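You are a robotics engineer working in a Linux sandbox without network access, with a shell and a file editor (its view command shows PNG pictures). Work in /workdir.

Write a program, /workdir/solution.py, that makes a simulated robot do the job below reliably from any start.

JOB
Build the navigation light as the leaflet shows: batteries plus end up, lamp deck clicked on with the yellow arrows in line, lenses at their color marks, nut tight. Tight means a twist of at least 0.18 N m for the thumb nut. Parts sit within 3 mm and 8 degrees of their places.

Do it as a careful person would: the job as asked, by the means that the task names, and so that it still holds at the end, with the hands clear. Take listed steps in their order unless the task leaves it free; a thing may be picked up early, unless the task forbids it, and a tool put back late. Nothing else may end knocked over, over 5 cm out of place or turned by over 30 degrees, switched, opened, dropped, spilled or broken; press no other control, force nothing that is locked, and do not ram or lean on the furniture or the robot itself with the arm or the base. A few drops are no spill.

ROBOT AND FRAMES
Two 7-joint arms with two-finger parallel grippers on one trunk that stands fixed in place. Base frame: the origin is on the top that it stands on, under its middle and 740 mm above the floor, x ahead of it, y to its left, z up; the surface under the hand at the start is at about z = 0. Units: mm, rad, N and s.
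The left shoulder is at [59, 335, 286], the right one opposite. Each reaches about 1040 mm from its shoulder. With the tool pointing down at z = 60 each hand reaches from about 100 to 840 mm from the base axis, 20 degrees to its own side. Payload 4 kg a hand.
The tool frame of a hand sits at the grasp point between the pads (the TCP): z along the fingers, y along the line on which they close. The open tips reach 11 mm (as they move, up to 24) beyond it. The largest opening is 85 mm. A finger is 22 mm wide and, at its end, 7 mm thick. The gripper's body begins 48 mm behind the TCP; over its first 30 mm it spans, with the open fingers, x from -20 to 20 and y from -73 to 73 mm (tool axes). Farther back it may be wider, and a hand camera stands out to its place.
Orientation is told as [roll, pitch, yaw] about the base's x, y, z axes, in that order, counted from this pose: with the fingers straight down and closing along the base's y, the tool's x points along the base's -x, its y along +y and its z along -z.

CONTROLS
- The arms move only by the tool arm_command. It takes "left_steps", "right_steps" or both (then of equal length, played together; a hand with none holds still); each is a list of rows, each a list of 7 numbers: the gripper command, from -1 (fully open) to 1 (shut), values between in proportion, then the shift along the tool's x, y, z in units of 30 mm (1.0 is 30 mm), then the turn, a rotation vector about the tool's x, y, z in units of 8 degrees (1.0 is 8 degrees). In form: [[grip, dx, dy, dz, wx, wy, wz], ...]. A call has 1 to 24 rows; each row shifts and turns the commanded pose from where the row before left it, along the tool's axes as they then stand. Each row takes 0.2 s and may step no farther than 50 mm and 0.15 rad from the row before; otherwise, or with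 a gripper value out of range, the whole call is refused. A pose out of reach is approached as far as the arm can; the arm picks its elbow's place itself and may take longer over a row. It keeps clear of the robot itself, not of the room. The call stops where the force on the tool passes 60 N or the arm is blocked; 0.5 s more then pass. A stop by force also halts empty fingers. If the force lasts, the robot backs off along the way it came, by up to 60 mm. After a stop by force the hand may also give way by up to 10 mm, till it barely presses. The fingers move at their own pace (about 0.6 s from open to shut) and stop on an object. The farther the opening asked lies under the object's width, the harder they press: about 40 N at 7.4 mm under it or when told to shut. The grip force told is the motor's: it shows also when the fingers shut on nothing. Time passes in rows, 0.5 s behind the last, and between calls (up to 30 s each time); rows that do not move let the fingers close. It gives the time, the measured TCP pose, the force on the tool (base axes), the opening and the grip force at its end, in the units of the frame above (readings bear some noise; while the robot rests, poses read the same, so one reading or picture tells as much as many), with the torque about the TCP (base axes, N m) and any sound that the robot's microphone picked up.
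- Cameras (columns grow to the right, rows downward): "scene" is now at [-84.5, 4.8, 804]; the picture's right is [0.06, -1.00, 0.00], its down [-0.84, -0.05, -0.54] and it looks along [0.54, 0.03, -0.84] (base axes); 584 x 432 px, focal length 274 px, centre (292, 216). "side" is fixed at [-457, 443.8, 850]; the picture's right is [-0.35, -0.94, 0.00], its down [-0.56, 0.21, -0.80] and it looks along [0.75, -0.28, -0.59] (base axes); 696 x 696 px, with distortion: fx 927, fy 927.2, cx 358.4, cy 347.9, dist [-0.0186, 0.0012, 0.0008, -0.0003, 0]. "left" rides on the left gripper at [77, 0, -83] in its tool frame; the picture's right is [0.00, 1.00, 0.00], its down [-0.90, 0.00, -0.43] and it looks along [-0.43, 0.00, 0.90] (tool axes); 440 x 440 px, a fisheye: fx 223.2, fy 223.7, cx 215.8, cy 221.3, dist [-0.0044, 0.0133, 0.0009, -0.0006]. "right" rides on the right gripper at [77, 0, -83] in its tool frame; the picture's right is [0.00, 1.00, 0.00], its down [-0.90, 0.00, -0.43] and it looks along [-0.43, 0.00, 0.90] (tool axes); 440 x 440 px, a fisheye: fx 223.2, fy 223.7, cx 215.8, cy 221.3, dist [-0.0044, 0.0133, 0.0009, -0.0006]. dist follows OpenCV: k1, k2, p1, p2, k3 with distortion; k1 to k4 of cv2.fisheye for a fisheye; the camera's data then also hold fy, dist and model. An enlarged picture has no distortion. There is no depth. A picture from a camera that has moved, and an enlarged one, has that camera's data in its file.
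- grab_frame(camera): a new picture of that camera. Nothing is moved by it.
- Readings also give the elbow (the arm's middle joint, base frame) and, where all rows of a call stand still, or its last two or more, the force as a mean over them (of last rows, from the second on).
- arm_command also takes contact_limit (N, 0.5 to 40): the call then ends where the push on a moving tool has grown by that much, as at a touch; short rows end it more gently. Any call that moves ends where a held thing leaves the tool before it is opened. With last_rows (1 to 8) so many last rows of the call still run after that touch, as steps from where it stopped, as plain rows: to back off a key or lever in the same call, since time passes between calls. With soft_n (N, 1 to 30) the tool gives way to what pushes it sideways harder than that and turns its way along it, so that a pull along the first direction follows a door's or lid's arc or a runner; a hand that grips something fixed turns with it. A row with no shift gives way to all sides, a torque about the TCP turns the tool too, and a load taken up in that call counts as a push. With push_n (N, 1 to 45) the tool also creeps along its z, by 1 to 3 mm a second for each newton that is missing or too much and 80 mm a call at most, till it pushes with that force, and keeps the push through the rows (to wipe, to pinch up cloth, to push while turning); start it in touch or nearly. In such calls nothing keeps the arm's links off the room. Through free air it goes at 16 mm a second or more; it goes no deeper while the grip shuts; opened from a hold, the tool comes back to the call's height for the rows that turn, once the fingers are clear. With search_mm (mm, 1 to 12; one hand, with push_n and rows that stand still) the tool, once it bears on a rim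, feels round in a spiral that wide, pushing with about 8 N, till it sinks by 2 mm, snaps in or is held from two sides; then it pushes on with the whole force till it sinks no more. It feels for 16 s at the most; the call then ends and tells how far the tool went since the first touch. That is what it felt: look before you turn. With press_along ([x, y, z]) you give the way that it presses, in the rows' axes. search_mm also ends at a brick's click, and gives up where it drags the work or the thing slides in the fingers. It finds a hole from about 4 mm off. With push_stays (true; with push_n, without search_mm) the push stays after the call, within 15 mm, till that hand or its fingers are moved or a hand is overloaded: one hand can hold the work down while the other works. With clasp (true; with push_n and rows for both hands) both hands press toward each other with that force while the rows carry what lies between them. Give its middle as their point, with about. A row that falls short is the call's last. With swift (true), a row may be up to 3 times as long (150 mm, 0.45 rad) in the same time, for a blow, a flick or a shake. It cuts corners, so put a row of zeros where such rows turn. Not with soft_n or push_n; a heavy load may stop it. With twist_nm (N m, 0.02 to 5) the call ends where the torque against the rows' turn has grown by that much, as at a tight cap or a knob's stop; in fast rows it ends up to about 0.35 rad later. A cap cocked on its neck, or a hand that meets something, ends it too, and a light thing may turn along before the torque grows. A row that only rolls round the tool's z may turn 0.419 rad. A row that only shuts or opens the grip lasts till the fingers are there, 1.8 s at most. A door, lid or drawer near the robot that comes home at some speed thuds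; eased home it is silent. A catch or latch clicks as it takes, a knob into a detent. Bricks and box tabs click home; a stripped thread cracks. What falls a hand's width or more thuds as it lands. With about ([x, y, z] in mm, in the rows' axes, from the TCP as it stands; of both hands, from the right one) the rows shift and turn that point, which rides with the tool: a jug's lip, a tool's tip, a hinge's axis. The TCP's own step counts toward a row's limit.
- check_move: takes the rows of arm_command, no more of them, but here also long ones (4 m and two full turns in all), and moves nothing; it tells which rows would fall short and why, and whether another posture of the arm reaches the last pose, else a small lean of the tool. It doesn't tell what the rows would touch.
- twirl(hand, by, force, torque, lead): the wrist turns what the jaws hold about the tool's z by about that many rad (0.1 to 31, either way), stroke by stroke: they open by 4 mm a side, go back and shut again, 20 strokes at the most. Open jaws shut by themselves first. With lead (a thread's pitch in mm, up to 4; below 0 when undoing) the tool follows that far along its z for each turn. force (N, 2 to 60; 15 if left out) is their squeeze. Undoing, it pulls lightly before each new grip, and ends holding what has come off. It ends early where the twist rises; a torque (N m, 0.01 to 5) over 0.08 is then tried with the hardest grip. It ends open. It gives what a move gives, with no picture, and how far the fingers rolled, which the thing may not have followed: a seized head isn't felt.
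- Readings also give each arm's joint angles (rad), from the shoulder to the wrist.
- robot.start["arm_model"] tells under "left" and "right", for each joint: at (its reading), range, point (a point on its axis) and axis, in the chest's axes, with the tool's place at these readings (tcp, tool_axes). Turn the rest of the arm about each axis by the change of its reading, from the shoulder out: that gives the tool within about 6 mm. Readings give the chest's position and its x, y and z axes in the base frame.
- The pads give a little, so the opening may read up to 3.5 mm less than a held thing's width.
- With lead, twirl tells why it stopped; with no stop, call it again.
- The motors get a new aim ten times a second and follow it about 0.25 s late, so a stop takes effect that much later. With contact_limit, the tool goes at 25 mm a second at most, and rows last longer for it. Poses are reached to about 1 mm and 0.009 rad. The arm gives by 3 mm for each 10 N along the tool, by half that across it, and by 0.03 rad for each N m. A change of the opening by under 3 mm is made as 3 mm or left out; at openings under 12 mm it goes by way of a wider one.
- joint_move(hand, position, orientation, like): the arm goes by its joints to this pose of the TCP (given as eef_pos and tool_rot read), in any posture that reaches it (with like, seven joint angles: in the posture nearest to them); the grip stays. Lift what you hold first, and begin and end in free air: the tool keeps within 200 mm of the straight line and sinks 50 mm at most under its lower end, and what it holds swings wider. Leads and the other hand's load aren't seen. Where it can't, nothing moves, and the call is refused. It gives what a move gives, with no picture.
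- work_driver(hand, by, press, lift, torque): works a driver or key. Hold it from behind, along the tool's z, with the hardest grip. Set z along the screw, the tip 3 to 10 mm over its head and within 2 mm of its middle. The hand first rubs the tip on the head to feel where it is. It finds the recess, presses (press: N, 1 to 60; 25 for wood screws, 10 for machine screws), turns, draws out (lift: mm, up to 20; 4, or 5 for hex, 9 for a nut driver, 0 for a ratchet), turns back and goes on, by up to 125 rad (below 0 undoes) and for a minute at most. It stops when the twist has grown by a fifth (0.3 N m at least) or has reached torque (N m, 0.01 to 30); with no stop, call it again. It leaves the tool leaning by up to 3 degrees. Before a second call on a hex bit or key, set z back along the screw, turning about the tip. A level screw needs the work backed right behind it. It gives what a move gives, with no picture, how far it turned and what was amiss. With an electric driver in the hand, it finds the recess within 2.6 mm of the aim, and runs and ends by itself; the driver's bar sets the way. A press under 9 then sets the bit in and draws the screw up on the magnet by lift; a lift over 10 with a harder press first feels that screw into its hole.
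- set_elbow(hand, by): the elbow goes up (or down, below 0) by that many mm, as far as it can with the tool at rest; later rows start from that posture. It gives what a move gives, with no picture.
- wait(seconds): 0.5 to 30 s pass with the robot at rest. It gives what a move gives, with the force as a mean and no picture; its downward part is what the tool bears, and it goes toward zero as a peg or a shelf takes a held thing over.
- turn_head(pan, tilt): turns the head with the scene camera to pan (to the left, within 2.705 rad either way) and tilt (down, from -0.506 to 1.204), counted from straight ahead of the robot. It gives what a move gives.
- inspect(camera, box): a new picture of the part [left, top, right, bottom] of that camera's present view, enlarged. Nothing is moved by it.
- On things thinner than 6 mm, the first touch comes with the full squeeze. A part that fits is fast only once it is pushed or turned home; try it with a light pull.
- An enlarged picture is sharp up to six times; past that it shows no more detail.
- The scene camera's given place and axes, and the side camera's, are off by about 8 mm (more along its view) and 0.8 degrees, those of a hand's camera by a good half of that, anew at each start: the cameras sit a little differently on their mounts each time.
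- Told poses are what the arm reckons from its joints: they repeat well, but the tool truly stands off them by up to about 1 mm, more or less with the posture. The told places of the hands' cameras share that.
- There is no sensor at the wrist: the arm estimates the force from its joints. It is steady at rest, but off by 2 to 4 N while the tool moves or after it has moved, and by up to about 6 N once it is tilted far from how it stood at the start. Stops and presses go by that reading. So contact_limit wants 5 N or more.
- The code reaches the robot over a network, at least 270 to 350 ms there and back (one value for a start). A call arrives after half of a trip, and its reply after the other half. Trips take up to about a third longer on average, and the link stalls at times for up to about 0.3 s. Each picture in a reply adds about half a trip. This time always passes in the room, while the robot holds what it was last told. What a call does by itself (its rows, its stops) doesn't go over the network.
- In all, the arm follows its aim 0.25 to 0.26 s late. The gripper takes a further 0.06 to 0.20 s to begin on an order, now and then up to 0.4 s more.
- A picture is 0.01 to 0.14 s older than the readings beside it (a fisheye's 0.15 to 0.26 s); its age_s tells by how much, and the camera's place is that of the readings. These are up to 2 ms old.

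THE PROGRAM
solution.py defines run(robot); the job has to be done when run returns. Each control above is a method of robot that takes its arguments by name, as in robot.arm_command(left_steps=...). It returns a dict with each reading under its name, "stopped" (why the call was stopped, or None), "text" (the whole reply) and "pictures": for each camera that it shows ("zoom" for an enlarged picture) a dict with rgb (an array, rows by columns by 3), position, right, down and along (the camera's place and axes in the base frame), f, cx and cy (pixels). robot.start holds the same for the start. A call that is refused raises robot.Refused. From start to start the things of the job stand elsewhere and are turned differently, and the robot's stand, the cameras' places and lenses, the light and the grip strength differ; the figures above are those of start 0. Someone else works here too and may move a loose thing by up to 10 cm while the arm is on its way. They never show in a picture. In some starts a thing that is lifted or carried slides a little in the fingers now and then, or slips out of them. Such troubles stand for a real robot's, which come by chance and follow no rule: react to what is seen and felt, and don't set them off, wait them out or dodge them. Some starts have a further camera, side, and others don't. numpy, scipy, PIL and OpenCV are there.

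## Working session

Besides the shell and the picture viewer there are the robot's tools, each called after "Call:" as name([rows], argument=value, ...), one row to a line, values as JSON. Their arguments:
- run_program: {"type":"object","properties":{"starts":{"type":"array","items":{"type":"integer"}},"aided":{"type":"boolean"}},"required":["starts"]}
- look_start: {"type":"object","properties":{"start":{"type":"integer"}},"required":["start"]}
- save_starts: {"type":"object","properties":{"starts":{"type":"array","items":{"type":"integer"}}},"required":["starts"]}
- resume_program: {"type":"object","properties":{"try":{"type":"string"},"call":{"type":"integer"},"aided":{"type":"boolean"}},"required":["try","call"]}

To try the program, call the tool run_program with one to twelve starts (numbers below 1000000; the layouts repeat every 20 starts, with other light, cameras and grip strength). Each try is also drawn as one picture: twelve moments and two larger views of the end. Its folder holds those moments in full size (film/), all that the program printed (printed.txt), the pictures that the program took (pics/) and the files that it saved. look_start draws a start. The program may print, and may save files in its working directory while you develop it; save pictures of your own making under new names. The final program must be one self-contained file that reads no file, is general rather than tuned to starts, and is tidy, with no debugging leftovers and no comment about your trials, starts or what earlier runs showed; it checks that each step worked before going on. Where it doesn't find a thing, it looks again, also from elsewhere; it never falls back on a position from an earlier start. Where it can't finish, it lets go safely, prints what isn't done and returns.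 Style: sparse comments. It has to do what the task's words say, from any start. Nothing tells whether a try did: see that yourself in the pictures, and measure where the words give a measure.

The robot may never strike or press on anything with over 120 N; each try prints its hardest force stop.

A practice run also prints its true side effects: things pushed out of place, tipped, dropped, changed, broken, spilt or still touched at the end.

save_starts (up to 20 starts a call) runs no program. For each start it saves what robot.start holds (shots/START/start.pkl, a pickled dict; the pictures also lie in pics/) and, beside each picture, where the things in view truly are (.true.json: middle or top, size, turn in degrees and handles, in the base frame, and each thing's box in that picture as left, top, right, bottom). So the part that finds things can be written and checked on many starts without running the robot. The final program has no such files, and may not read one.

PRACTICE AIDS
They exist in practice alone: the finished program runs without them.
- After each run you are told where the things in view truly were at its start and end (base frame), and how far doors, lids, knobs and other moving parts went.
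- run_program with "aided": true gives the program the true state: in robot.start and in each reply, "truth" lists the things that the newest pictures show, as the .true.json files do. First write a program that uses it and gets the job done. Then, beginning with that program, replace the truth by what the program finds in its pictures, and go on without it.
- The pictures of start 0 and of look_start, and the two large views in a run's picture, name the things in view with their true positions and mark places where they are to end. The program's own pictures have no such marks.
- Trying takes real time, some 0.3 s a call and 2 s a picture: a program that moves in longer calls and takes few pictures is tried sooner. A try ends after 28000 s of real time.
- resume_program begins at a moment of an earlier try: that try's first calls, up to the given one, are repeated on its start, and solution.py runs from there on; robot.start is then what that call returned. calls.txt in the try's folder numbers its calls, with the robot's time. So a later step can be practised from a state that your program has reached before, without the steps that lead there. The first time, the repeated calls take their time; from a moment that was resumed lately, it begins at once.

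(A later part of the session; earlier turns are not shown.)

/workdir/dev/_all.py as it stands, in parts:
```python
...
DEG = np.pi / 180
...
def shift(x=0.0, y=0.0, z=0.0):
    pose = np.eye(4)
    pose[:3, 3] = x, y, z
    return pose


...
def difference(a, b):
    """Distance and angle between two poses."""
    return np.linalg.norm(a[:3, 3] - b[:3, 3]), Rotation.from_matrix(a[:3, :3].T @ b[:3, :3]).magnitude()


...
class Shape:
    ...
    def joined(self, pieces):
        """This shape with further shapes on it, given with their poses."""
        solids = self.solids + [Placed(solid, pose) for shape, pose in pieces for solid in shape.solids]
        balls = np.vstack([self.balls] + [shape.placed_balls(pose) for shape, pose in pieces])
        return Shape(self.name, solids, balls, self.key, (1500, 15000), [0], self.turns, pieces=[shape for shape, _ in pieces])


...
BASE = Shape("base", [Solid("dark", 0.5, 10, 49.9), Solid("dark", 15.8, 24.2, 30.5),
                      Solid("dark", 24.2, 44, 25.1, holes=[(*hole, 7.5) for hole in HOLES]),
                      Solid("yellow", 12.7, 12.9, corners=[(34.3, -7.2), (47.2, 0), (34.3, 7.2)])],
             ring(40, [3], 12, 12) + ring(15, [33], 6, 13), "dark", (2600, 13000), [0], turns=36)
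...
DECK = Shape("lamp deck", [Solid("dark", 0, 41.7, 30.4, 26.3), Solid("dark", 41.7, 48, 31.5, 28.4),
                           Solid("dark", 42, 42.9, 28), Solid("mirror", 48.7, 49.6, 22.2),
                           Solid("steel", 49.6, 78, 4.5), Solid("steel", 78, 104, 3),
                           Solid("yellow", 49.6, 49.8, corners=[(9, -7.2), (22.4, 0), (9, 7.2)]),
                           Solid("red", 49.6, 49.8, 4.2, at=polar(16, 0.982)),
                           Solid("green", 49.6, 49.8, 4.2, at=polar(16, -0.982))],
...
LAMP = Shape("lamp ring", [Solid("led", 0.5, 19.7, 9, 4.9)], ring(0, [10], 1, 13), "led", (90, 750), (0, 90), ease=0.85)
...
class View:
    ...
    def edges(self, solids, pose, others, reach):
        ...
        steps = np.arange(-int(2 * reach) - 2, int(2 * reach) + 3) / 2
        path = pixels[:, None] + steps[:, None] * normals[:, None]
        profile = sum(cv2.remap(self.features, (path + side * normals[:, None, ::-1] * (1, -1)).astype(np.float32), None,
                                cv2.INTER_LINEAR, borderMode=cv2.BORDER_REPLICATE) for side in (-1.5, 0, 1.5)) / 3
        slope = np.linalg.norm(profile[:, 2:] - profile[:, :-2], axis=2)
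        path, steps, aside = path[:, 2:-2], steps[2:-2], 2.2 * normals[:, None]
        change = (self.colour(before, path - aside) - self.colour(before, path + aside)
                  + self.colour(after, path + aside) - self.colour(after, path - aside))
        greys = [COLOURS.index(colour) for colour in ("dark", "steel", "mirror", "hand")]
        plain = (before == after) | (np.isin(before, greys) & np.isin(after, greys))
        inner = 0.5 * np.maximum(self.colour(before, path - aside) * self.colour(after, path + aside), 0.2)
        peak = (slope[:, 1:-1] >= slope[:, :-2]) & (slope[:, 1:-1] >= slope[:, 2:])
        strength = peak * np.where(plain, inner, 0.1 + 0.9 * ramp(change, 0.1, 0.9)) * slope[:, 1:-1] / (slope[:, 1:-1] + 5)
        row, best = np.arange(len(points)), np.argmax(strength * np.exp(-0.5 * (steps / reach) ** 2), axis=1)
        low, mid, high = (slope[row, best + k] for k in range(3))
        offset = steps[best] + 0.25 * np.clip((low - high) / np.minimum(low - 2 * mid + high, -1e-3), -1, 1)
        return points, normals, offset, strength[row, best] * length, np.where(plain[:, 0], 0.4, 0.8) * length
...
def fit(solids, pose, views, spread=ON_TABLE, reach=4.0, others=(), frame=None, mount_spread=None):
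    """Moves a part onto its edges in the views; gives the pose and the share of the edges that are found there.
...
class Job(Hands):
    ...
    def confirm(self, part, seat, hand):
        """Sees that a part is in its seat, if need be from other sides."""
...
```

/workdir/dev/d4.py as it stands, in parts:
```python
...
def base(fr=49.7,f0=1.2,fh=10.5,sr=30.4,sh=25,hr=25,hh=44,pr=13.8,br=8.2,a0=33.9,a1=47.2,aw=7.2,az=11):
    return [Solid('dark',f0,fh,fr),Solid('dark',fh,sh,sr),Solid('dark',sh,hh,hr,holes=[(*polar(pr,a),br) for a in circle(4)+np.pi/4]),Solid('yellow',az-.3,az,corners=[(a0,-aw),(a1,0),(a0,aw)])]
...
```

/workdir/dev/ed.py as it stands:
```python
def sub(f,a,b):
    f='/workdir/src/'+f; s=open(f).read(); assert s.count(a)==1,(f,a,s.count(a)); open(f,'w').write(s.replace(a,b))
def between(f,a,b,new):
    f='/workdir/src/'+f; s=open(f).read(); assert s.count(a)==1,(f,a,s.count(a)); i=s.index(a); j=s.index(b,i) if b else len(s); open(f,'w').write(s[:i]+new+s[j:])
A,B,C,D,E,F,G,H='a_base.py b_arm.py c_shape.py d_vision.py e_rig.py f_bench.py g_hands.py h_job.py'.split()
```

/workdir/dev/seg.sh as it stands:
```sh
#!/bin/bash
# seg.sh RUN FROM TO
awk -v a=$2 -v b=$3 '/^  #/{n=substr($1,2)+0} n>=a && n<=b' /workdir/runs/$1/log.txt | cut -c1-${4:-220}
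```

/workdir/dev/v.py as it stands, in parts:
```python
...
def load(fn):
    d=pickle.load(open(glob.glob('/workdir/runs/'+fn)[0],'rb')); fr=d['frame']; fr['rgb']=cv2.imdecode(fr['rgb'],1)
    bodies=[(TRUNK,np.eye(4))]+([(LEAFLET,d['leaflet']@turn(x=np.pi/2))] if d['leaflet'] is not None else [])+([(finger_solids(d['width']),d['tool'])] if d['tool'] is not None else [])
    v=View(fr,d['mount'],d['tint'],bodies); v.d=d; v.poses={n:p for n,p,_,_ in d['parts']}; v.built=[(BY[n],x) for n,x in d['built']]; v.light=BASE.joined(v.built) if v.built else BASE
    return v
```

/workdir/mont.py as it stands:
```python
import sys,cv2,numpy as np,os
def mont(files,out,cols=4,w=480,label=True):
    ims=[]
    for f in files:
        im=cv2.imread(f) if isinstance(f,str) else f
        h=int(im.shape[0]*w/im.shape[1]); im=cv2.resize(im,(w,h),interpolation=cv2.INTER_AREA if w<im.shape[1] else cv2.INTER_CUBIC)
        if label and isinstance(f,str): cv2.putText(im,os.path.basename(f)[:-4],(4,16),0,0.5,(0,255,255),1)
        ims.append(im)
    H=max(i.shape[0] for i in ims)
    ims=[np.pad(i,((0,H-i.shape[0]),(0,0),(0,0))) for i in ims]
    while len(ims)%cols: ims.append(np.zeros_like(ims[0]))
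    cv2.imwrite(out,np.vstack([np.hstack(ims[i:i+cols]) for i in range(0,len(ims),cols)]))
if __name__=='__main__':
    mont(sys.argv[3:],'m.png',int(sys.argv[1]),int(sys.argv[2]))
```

View /workdir/m.png

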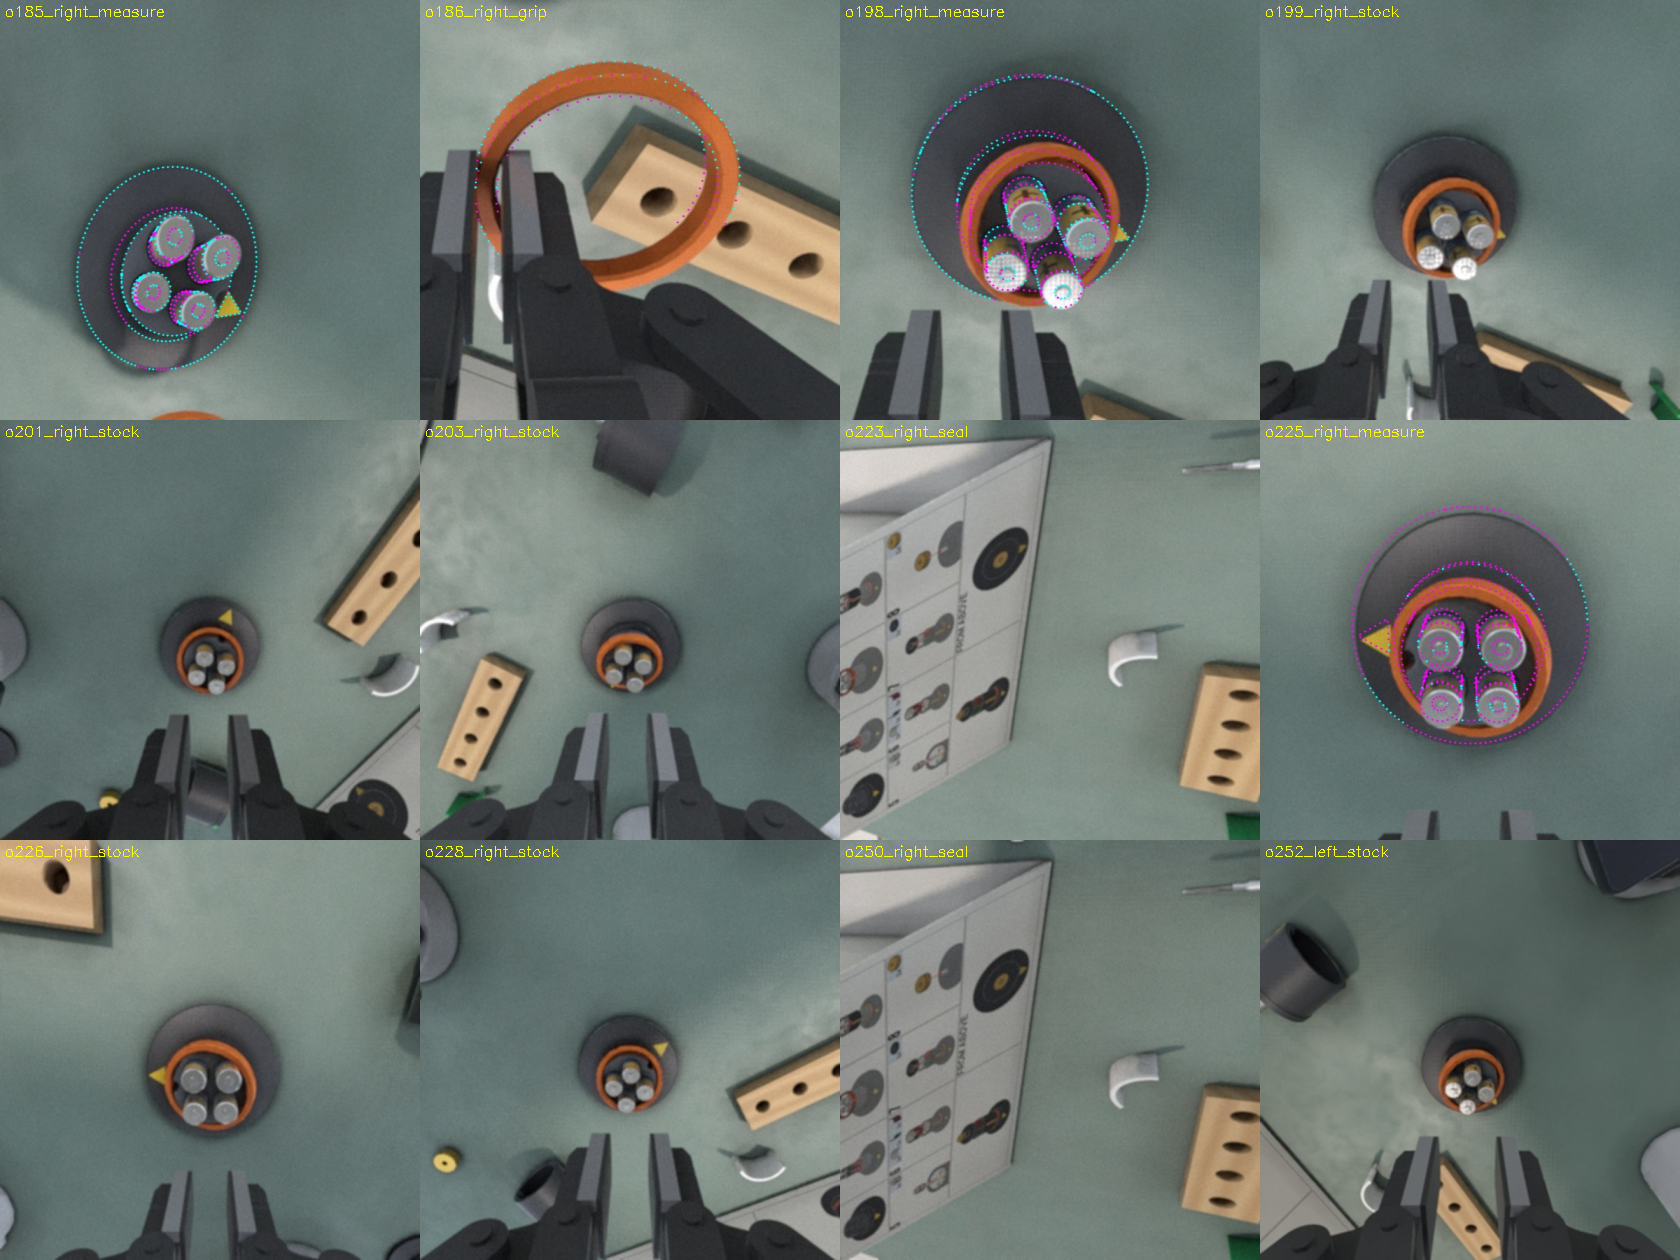

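```bash
cd /workdir; dev/seg.sh 043_start121 326 345 260; dev/seg.sh 043_start118 240 272 170
```

```text
  #326 [614.4] arm_c r  p[392.2, -219.0, 184.9] r[-0.002, 0.005, -1.843] F[0.7, 1.0, -0.6] Tz-0.15 w0.0/32.0  
   measure base 0.63 (414.6 -225.1 0.0|y109.9 t0.0) was (414.2 -225.1 0.0|y108.6 t0.0) 
   confirm red lens q0.66 (0.3 0.1 -0.8|y1.2 t0.4) 
STATE 328 10
pick lid left True cost 4.29 tool (71.1 -217.7 32.3|y-160.0 t0.0) goal (414.6 -225.1 107.8|y109.9 t0.0)
  #329 [620.4] joint r  p[510.8, -329.0, 644.0] r[0.693, 0.419, -2.03] F[2.0, 0.4, 2.0] Tz0.04 w0.0/33.4  
  #330 [623.5] joint l  p[533.4, -67.0, 392.3] r[0.396, -0.014, -2.3] F[-1.4, -1.3, -2.5] Tz0.12 w0.0/32.6  
  #331 [626.8] joint l  p[70.7, -216.9, 117.2] r[0.002, 0.002, -2.787] F[0.2, -0.2, -0.1] Tz0.08 w0.0/32.8  
  #332 [628.2] arm_c l  p[71.0, -217.2, 117.5] r[0.003, 0.002, -2.796] F[0.1, -0.4, -0.4] Tz0.15 w40.0/0.1  
   measure lid 0.86 (71.5 -219.5 0.0|y0.0 t0.0) was (71.1 -217.7 -0.0|y0.0 t0.0) 
  #334 [629.7] arm_c l  p[71.0, -217.2, 117.5] r[0.003, 0.002, -2.796] F[0.2, -0.5, -0.1] Tz0.14 w40.0/0.0 STOP:stopped in row 1 (left hand): the arm was blocked (arm near the robot's body); the commanded pose is now the m stops so far: 1
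  #335 [630.7] arm_c l  p[71.0, -217.3, 123.3] r[0.003, 0.002, -2.796] F[-0.2, -0.7, -0.2] Tz-0.22 w40.0/0.0  left hand out of reach, approached as far as the arm can: row 1 (row 1: the arm would meet the other arm; short by 22.0 mm and 0.0 rad) | stops so far
SETBACK the fingers met something over the lid
pick lid left False cost 0.87 tool (74.3 -217.2 33.4|y-140.0 t15.0) goal (340.0 0.0 0.0|y0.0 t0.0)
  #336 [633.0] arm_c l  p[91.2, -203.5, 116.0] r[0.002, -0.262, -2.444] F[-0.1, -1.4, 0.6] Tz-0.15 w40.0/0.1  stops so far: 1
   measure lid 0.91 (71.4 -220.0 0.0|y-160.0 t0.0) was (71.5 -219.5 0.0|y-160.0 t0.0) 
  #338 [635.2] arm_c l  p[80.1, -212.2, 63.8] r[0.0, -0.26, -2.444] F[0.8, -0.6, -0.2] Tz-0.1 w40.0/0.0  stops so far: 1
  #339 [637.5] arm_c l {'contact_limit': 9} p[74.3, -218.8, 32.8] r[0.0, -0.26, -2.444] F[0.8, -1.1, 1.3] Tz0.04 w40.0/0.0  stops so far: 1
  #340 [638.9] arm_c l  p[74.6, -218.8, 33.2] r[0.0, -0.26, -2.444] F[1.1, -1.2, 1.4] Tz0.02 w22.1/40.9  stops so far: 1
  #341 [640.5] arm_c l  p[74.9, -218.2, 105.5] r[0.0, -0.26, -2.444] F[1.0, -0.7, -0.4] Tz-0.32 w22.1/41.3  stops so far: 1
  #342 [643.2] joint l  p[339.5, 3.5, 105.2] r[-0.004, -0.258, -1.394] F[-0.5, -0.5, -0.9] Tz0.06 w22.1/40.8  stops so far: 1
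   grip lid q0.81 [-0.7 0.6 -0.0|0.0 0.1 -0.0] 
   grip lid q0.79 [-0.6 0.6 -0.1|0.0 0.4 -0.3] 
   grip lid q0.10 [4.2 0.3 14.7|-174.0 0.1 46.3] 
  #344 [645.4] arm_c l  p[338.6, 3.5, 46.9] r[0.003, -0.265, -1.398] F[-1.4, -0.4, -0.9] Tz0.11 w22.1/40.8  stops so far: 1
  #345 [647.3] arm_c l {'contact_limit': 6} p[339.3, 3.8, 33.3] r[0.002, -0.264, -1.398] F[-1.2, 0.8, 2.2] Tz0.09 w22.1/41.3  stops so far: 1
  #241 [476.6] joint r  p[511.2, -329.5, 643.9] r[0.605, 0.544, -2.21] F[-1.1, -0.9, 0.4] Tz0.14 w0.0/40.8  
  #242 [485.8] joint l  p[414.4, 390.0, 135.4] r[0.0, 0.0, 2.494] F[1.4, -1.4, 1.4] Tz0.05 w25.1/0.1  
  #243 [486.9] arm_c l  p[414.4, 390.0, 135.3] r[0.0, -0.002, 2.494] F[1.4, -1.2, 1.4] Tz0.04 w25.1/0.0  
   measure green lens 1.08 (437.8 414.6 -0.0|y-135.2 t0.0) was (429.5 410.2 -0.0|y-127.1 t0.0) 
  #245 [488.9] arm_c l  p[420.4, 397.1, 82.0] r[0.0, 0.0, 2.351] F[2.8, -1.4, 1.1] Tz0.12 w25.1/0.0  
  #246 [491.2] arm_c l {'contact_limit': 9} p[420.5, 397.1, 49.9] r[-0.002, 0.0, 2.351] F[1.9, -1.2, -0.1] Tz0.05 w25.1/0.1  
  #247 [492.7] arm_c l  p[420.4, 397.1, 49.8] r[-0.002, 0.0, 2.353] F[1.8, -1.2, 0.0] Tz0.05 w5.6/49.0  
  #248 [494.4] arm_c l  p[419.9, 397.0, 122.2] r[-0.002, 0.002, 2.353] F[2.4, -1.7, 1.4] Tz-0.11 w5.6/49.0  
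  #249 [504.1] joint l  p[227.9, -123.5, 207.2] r[-0.004, 0.0, -2.321] F[3.3, -1.6, 0.6] Tz0.11 w5.6/48.4  
   measure base 0.86 (259.9 -55.0 0.0|y11.9 t0.0) was (259.1 -52.7 0.0|y13.5 t0.0) 
   grip green lens q0.76 [-1.3 2.3 -0.0|0.0 -0.1 0.3] 
   grip green lens q0.82 [-1.4 1.8 -0.1|-0.1 0.0 2.1] 
  #252 [507.9] arm_c l  p[276.6, -69.1, 208.5] r[-0.002, -0.004, -2.33] F[3.3, -1.5, 0.9] Tz-0.13 w5.6/48.3  
  #253 [511.6] arm_c l {'contact_limit': 9} p[276.6, -68.9, 141.6] r[-0.004, -0.002, -2.332] F[3.1, 0.2, 0.9] Tz0.1 w5.6/48.7  
  #254 [512.7] arm_c l  p[276.8, -69.1, 142.1] r[-0.002, -0.002, -2.332] F[3.2, 0.0, 0.8] Tz0.1 w5.6/48.7  
  #255 [514.2] arm_c l {'contact_limit': 9} p[276.9, -69.6, 135.8] r[-0.004, -0.002, -2.332] F[2.1, -1.3, 0.0] Tz0.1 w5.6/48.5  
  #256 [515.9] arm_c l {'contact_limit': 7} p[277.4, -69.5, 124.3] r[0.0, -0.004, -2.33] F[2.8, -3.3, 4.0] Tz0.11 w5.6/49.2  
   green lens height -0.1 off [ 0.17 -0.12]
  #257 [517.6] arm_c l {'push_n': 10} p[276.9, -69.9, 119.5] r[0.005, 0.0, -2.337] F[2.4, -2.8, 7.3] Tz0.16 w5.6/48.8  
  #258 [519.2] arm_c l {'push_n': 10} p[276.9, -70.0, 119.5] r[0.004, 0.0, -2.339] F[1.1, -2.5, 9.6] Tz0.16 w5.6/48.8  
   green lens height -5.0 off [ 0.09 -0.46]
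MISSED green lens
  #259 [521.7] arm_c l  p[276.4, -69.7, 204.9] r[0.002, -0.002, -2.339] F[2.4, -0.4, 0.4] Tz0.02 w5.6/49.2  
  #260 [523.4] joint l  p[226.1, -122.3, 207.2] r[-0.002, 0.0, -2.338] F[3.4, -1.3, 2.0] Tz0.16 w5.6/48.5  
   measure base 0.86 (258.8 -54.6 0.0|y11.1 t0.0) was (259.9 -55.0 0.0|y11.9 t0.0) 
   grip green lens q0.72 [-2.3 -0.8 -0.1|0.0 -0.0 0.0] 
   grip green lens q0.84 [-2.0 -0.8 -2.1|-0.0 1.1 0.4] 
  #263 [527.3] arm_c l  p[277.7, -69.0, 208.2] r[0.002, 0.0, -2.358] F[3.0, -0.7, -0.2] Tz-0.01 w5.6/48.9  
  #264 [531.0] arm_c l {'contact_limit': 9} p[278.1, -68.5, 141.9] r[0.002, 0.0, -2.358] F[0.0, -2.1, 1.1] Tz0.16 w5.6/48.6  
  #265 [532.1] arm_c l  p[278.1, -68.4, 142.0] r[0.002, 0.0, -2.358] F[0.0, -2.0, 1.1] Tz0.16 w5.6/49.0  
  #266 [533.3] arm_c l {'contact_limit': 9} p[278.2, -68.7, 135.7] r[0.0, 0.002, -2.358] F[0.9, -0.7, 1.4] Tz0.18 w5.6/48.9  
  #267 [535.0] arm_c l {'contact_limit': 7} p[278.3, -68.6, 125.5] r[0.0, 0.0, -2.358] F[1.1, -0.2, 4.6] Tz0.15 w5.6/49.1  
   green lens height 1.1 off [ 0.45 -0.13]
  #268 [536.7] arm_c l {'push_n': 10} p[278.4, -68.8, 125.5] r[0.0, 0.002, -2.358] F[0.1, 1.8, 11.4] Tz0.15 w5.6/48.6  
   green lens height 1.1 off [ 0.62 -0.26]
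  #269 [538.3] arm_c l  p[278.3, -68.6, 125.4] r[0.0, 0.002, -2.356] F[1.5, -0.4, 0.9] Tz0.17 w12.7/0.0  
  #270 [539.6] arm_c l  p[276.9, -68.0, 121.9] r[0.002, 0.0, -2.356] F[4.7, -2.5, 3.0] Tz0.06 w12.7/0.1  
  #271 [541.5] arm_c l  p[276.3, -67.0, 141.3] r[0.002, 0.002, -2.358] F[1.9, -2.0, 0.7] Tz0.02 w12.7/0.1  
  #272 [542.8] arm_c l  p[276.4, -67.0, 141.0] r[0.0, 0.002, -2.356] F[2.0, -1.9, 0.9] Tz0.02 w0.0/40.8  
```

```bash
cd /workdir; python mont.py 4 420 $(grep -h 'confirm lamp ring' -l runs/043_*/log.txt | head -8 | while read f; do d=$(dirname $f); ls $d/o*confirm.jpg | sed -n 6p; done)
```

```text
(no output)
```

View /workdir/m.png

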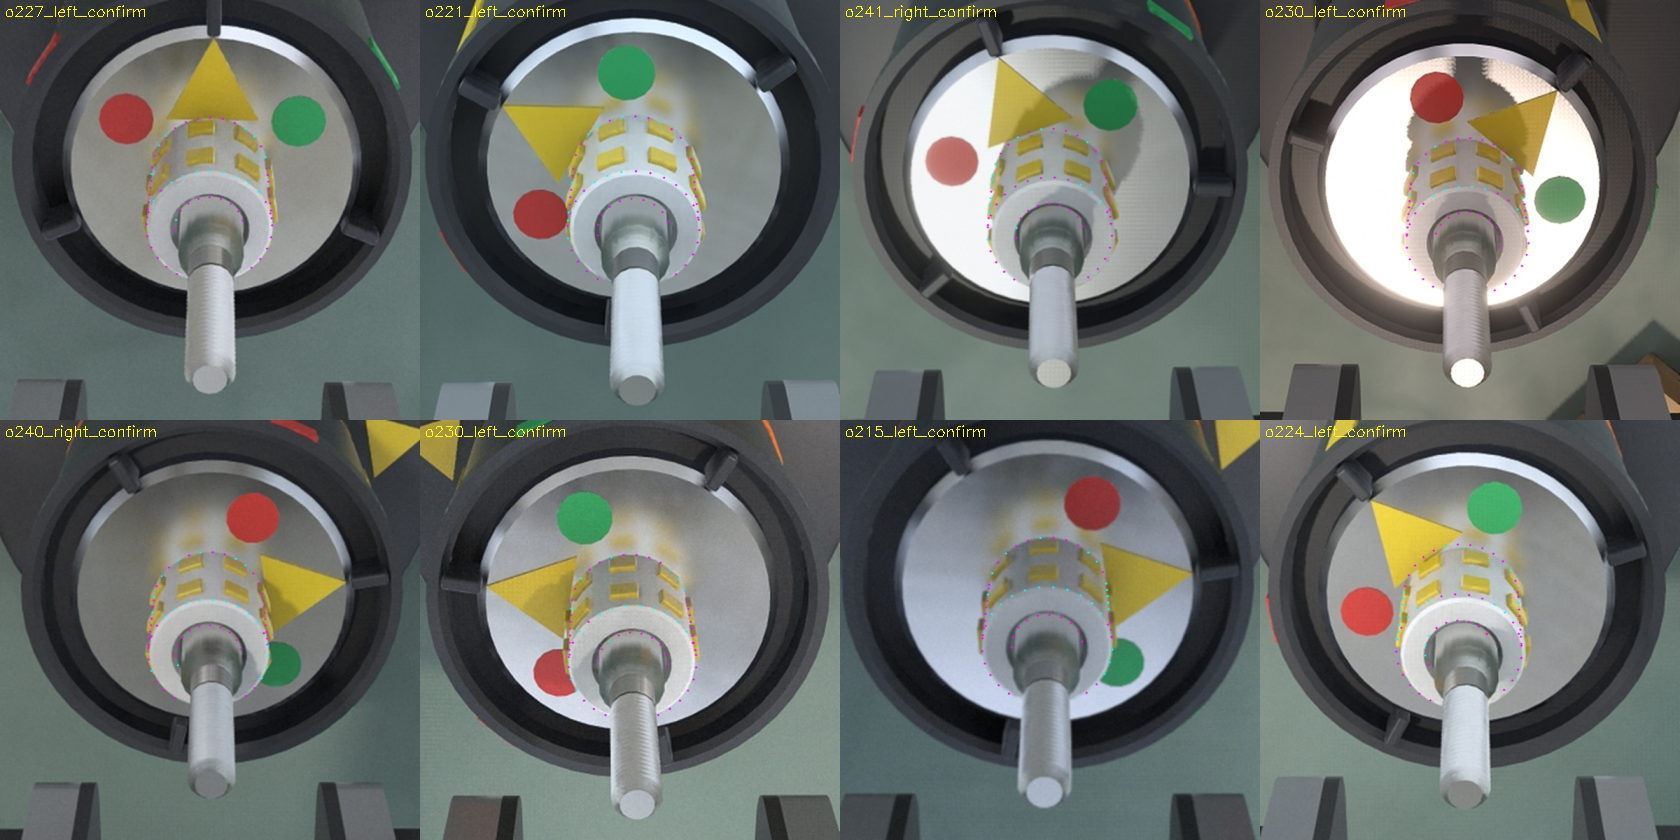

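```bash
cd /workdir/dev; cat > q4.py <<'X'
from v import *
import os
for d in sorted(glob.glob('/workdir/runs/04[23]_*')):
    fs=sorted(glob.glob(d+'/o*confirm.jpg'))
    if len(fs)<6: continue
    out=[]
    for f in fs[4:6]:
        v=load(f[14:].replace('/o','/v').replace('_confirm.jpg','.pkl'))
        built=[x for x in v.built if x[0] is not DECK]+[(DECK,shift(z=32))]
        light=BASE.joined(built); base=v.poses['base']; goal=base@shift(z=32+49.2)
        pose,q=fit(LAMP.solids,goal,[v],np.array([2,2,3,.03,.03,.1]),4,[(light.solids,base)])
        out.append(f'q{q:.2f} d{difference(pose,goal)[0]:.1f} a{difference(pose,goal)[1]/DEG:.0f}')
    print(os.path.basename(d),out)
X
python q4.py > q4a.txt; python - <<'X'
from ed import *
sub(D,'for colour in ("dark", "steel", "mirror", "hand")]','for colour in ("dark", "steel", "mirror", "led", "hand")]')
X
python q4.py > q4b.txt; paste q4a.txt q4b.txt
```

```text
042_start100 ['q0.15 d0.6 a0', 'q0.44 d1.0 a0']	042_start100 ['q0.26 d0.8 a0', 'q0.70 d1.0 a0']
042_start101 ['q0.13 d0.7 a0', 'q0.43 d1.0 a0']	042_start101 ['q0.24 d0.7 a0', 'q0.64 d1.2 a0']
042_start103 ['q0.20 d0.7 a0', 'q0.39 d0.7 a0']	042_start103 ['q0.39 d0.8 a0', 'q0.66 d0.8 a0']
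042_start104 ['q0.21 d0.7 a0', 'q0.35 d0.9 a0']	042_start104 ['q0.43 d0.7 a0', 'q0.74 d0.7 a0']
042_start105 ['q0.10 d0.4 a0', 'q0.35 d0.7 a0']	042_start105 ['q0.31 d0.9 a0', 'q0.75 d0.7 a0']
042_start106 ['q0.13 d0.6 a0', 'q0.53 d0.6 a0']	042_start106 ['q0.33 d0.7 a0', 'q0.86 d0.6 a0']
042_start107 ['q0.18 d0.5 a0', 'q0.42 d0.6 a0']	042_start107 ['q0.34 d0.3 a0', 'q0.76 d0.4 a0']
042_start108 ['q0.12 d0.3 a0', 'q0.46 d0.7 a1']	042_start108 ['q0.38 d0.3 a0', 'q0.69 d0.8 a0']
042_start109 ['q0.29 d0.7 a0', 'q0.38 d0.7 a0']	042_start109 ['q0.50 d0.6 a0', 'q0.72 d0.8 a0']
042_start110 ['q0.24 d0.8 a0', 'q0.44 d0.7 a0']	042_start110 ['q0.41 d0.9 a0', 'q0.72 d0.7 a0']
042_start111 ['q0.07 d0.8 a0', 'q0.50 d0.5 a0']	042_start111 ['q0.36 d0.5 a0', 'q0.84 d0.4 a0']
043_start102 ['q0.05 d0.2 a0', 'q0.30 d0.8 a0']	043_start102 ['q0.25 d0.7 a0', 'q0.68 d0.8 a0']
043_start112 ['q0.16 d0.6 a0', 'q0.42 d0.5 a0']	043_start112 ['q0.25 d0.7 a0', 'q0.66 d0.9 a0']
043_start113 ['q0.15 d0.5 a0', 'q0.35 d0.5 a0']	043_start113 ['q0.41 d0.6 a0', 'q0.66 d0.4 a0']
043_start115 ['q0.12 d0.7 a0', 'q0.36 d0.5 a0']	043_start115 ['q0.19 d0.6 a0', 'q0.69 d0.7 a0']
043_start116 ['q0.21 d0.9 a0', 'q0.47 d0.6 a0']	043_start116 ['q0.27 d0.9 a0', 'q0.74 d0.4 a0']
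043_start117 ['q0.19 d0.5 a0', 'q0.38 d0.4 a0']	043_start117 ['q0.37 d0.5 a0', 'q0.61 d0.2 a0']
043_start118 ['q0.15 d0.7 a0', 'q0.39 d0.6 a0']	043_start118 ['q0.39 d0.5 a0', 'q0.75 d0.8 a0']
043_start119 ['q0.05 d0.6 a0', 'q0.44 d1.5 a0']	043_start119 ['q0.21 d0.6 a0', 'q0.60 d1.2 a0']
043_start120 ['q0.21 d0.9 a0', 'q0.47 d0.6 a0']	043_start120 ['q0.29 d0.7 a0', 'q0.78 d0.7 a0']
043_start121 ['q0.14 d0.2 a0', 'q0.36 d0.2 a0']	043_start121 ['q0.27 d0.8 a0', 'q0.81 d0.2 a0']
043_start122 ['q0.06 d0.4 a0', 'q0.41 d0.8 a0']	043_start122 ['q0.16 d0.4 a0', 'q0.73 d0.7 a0']
```

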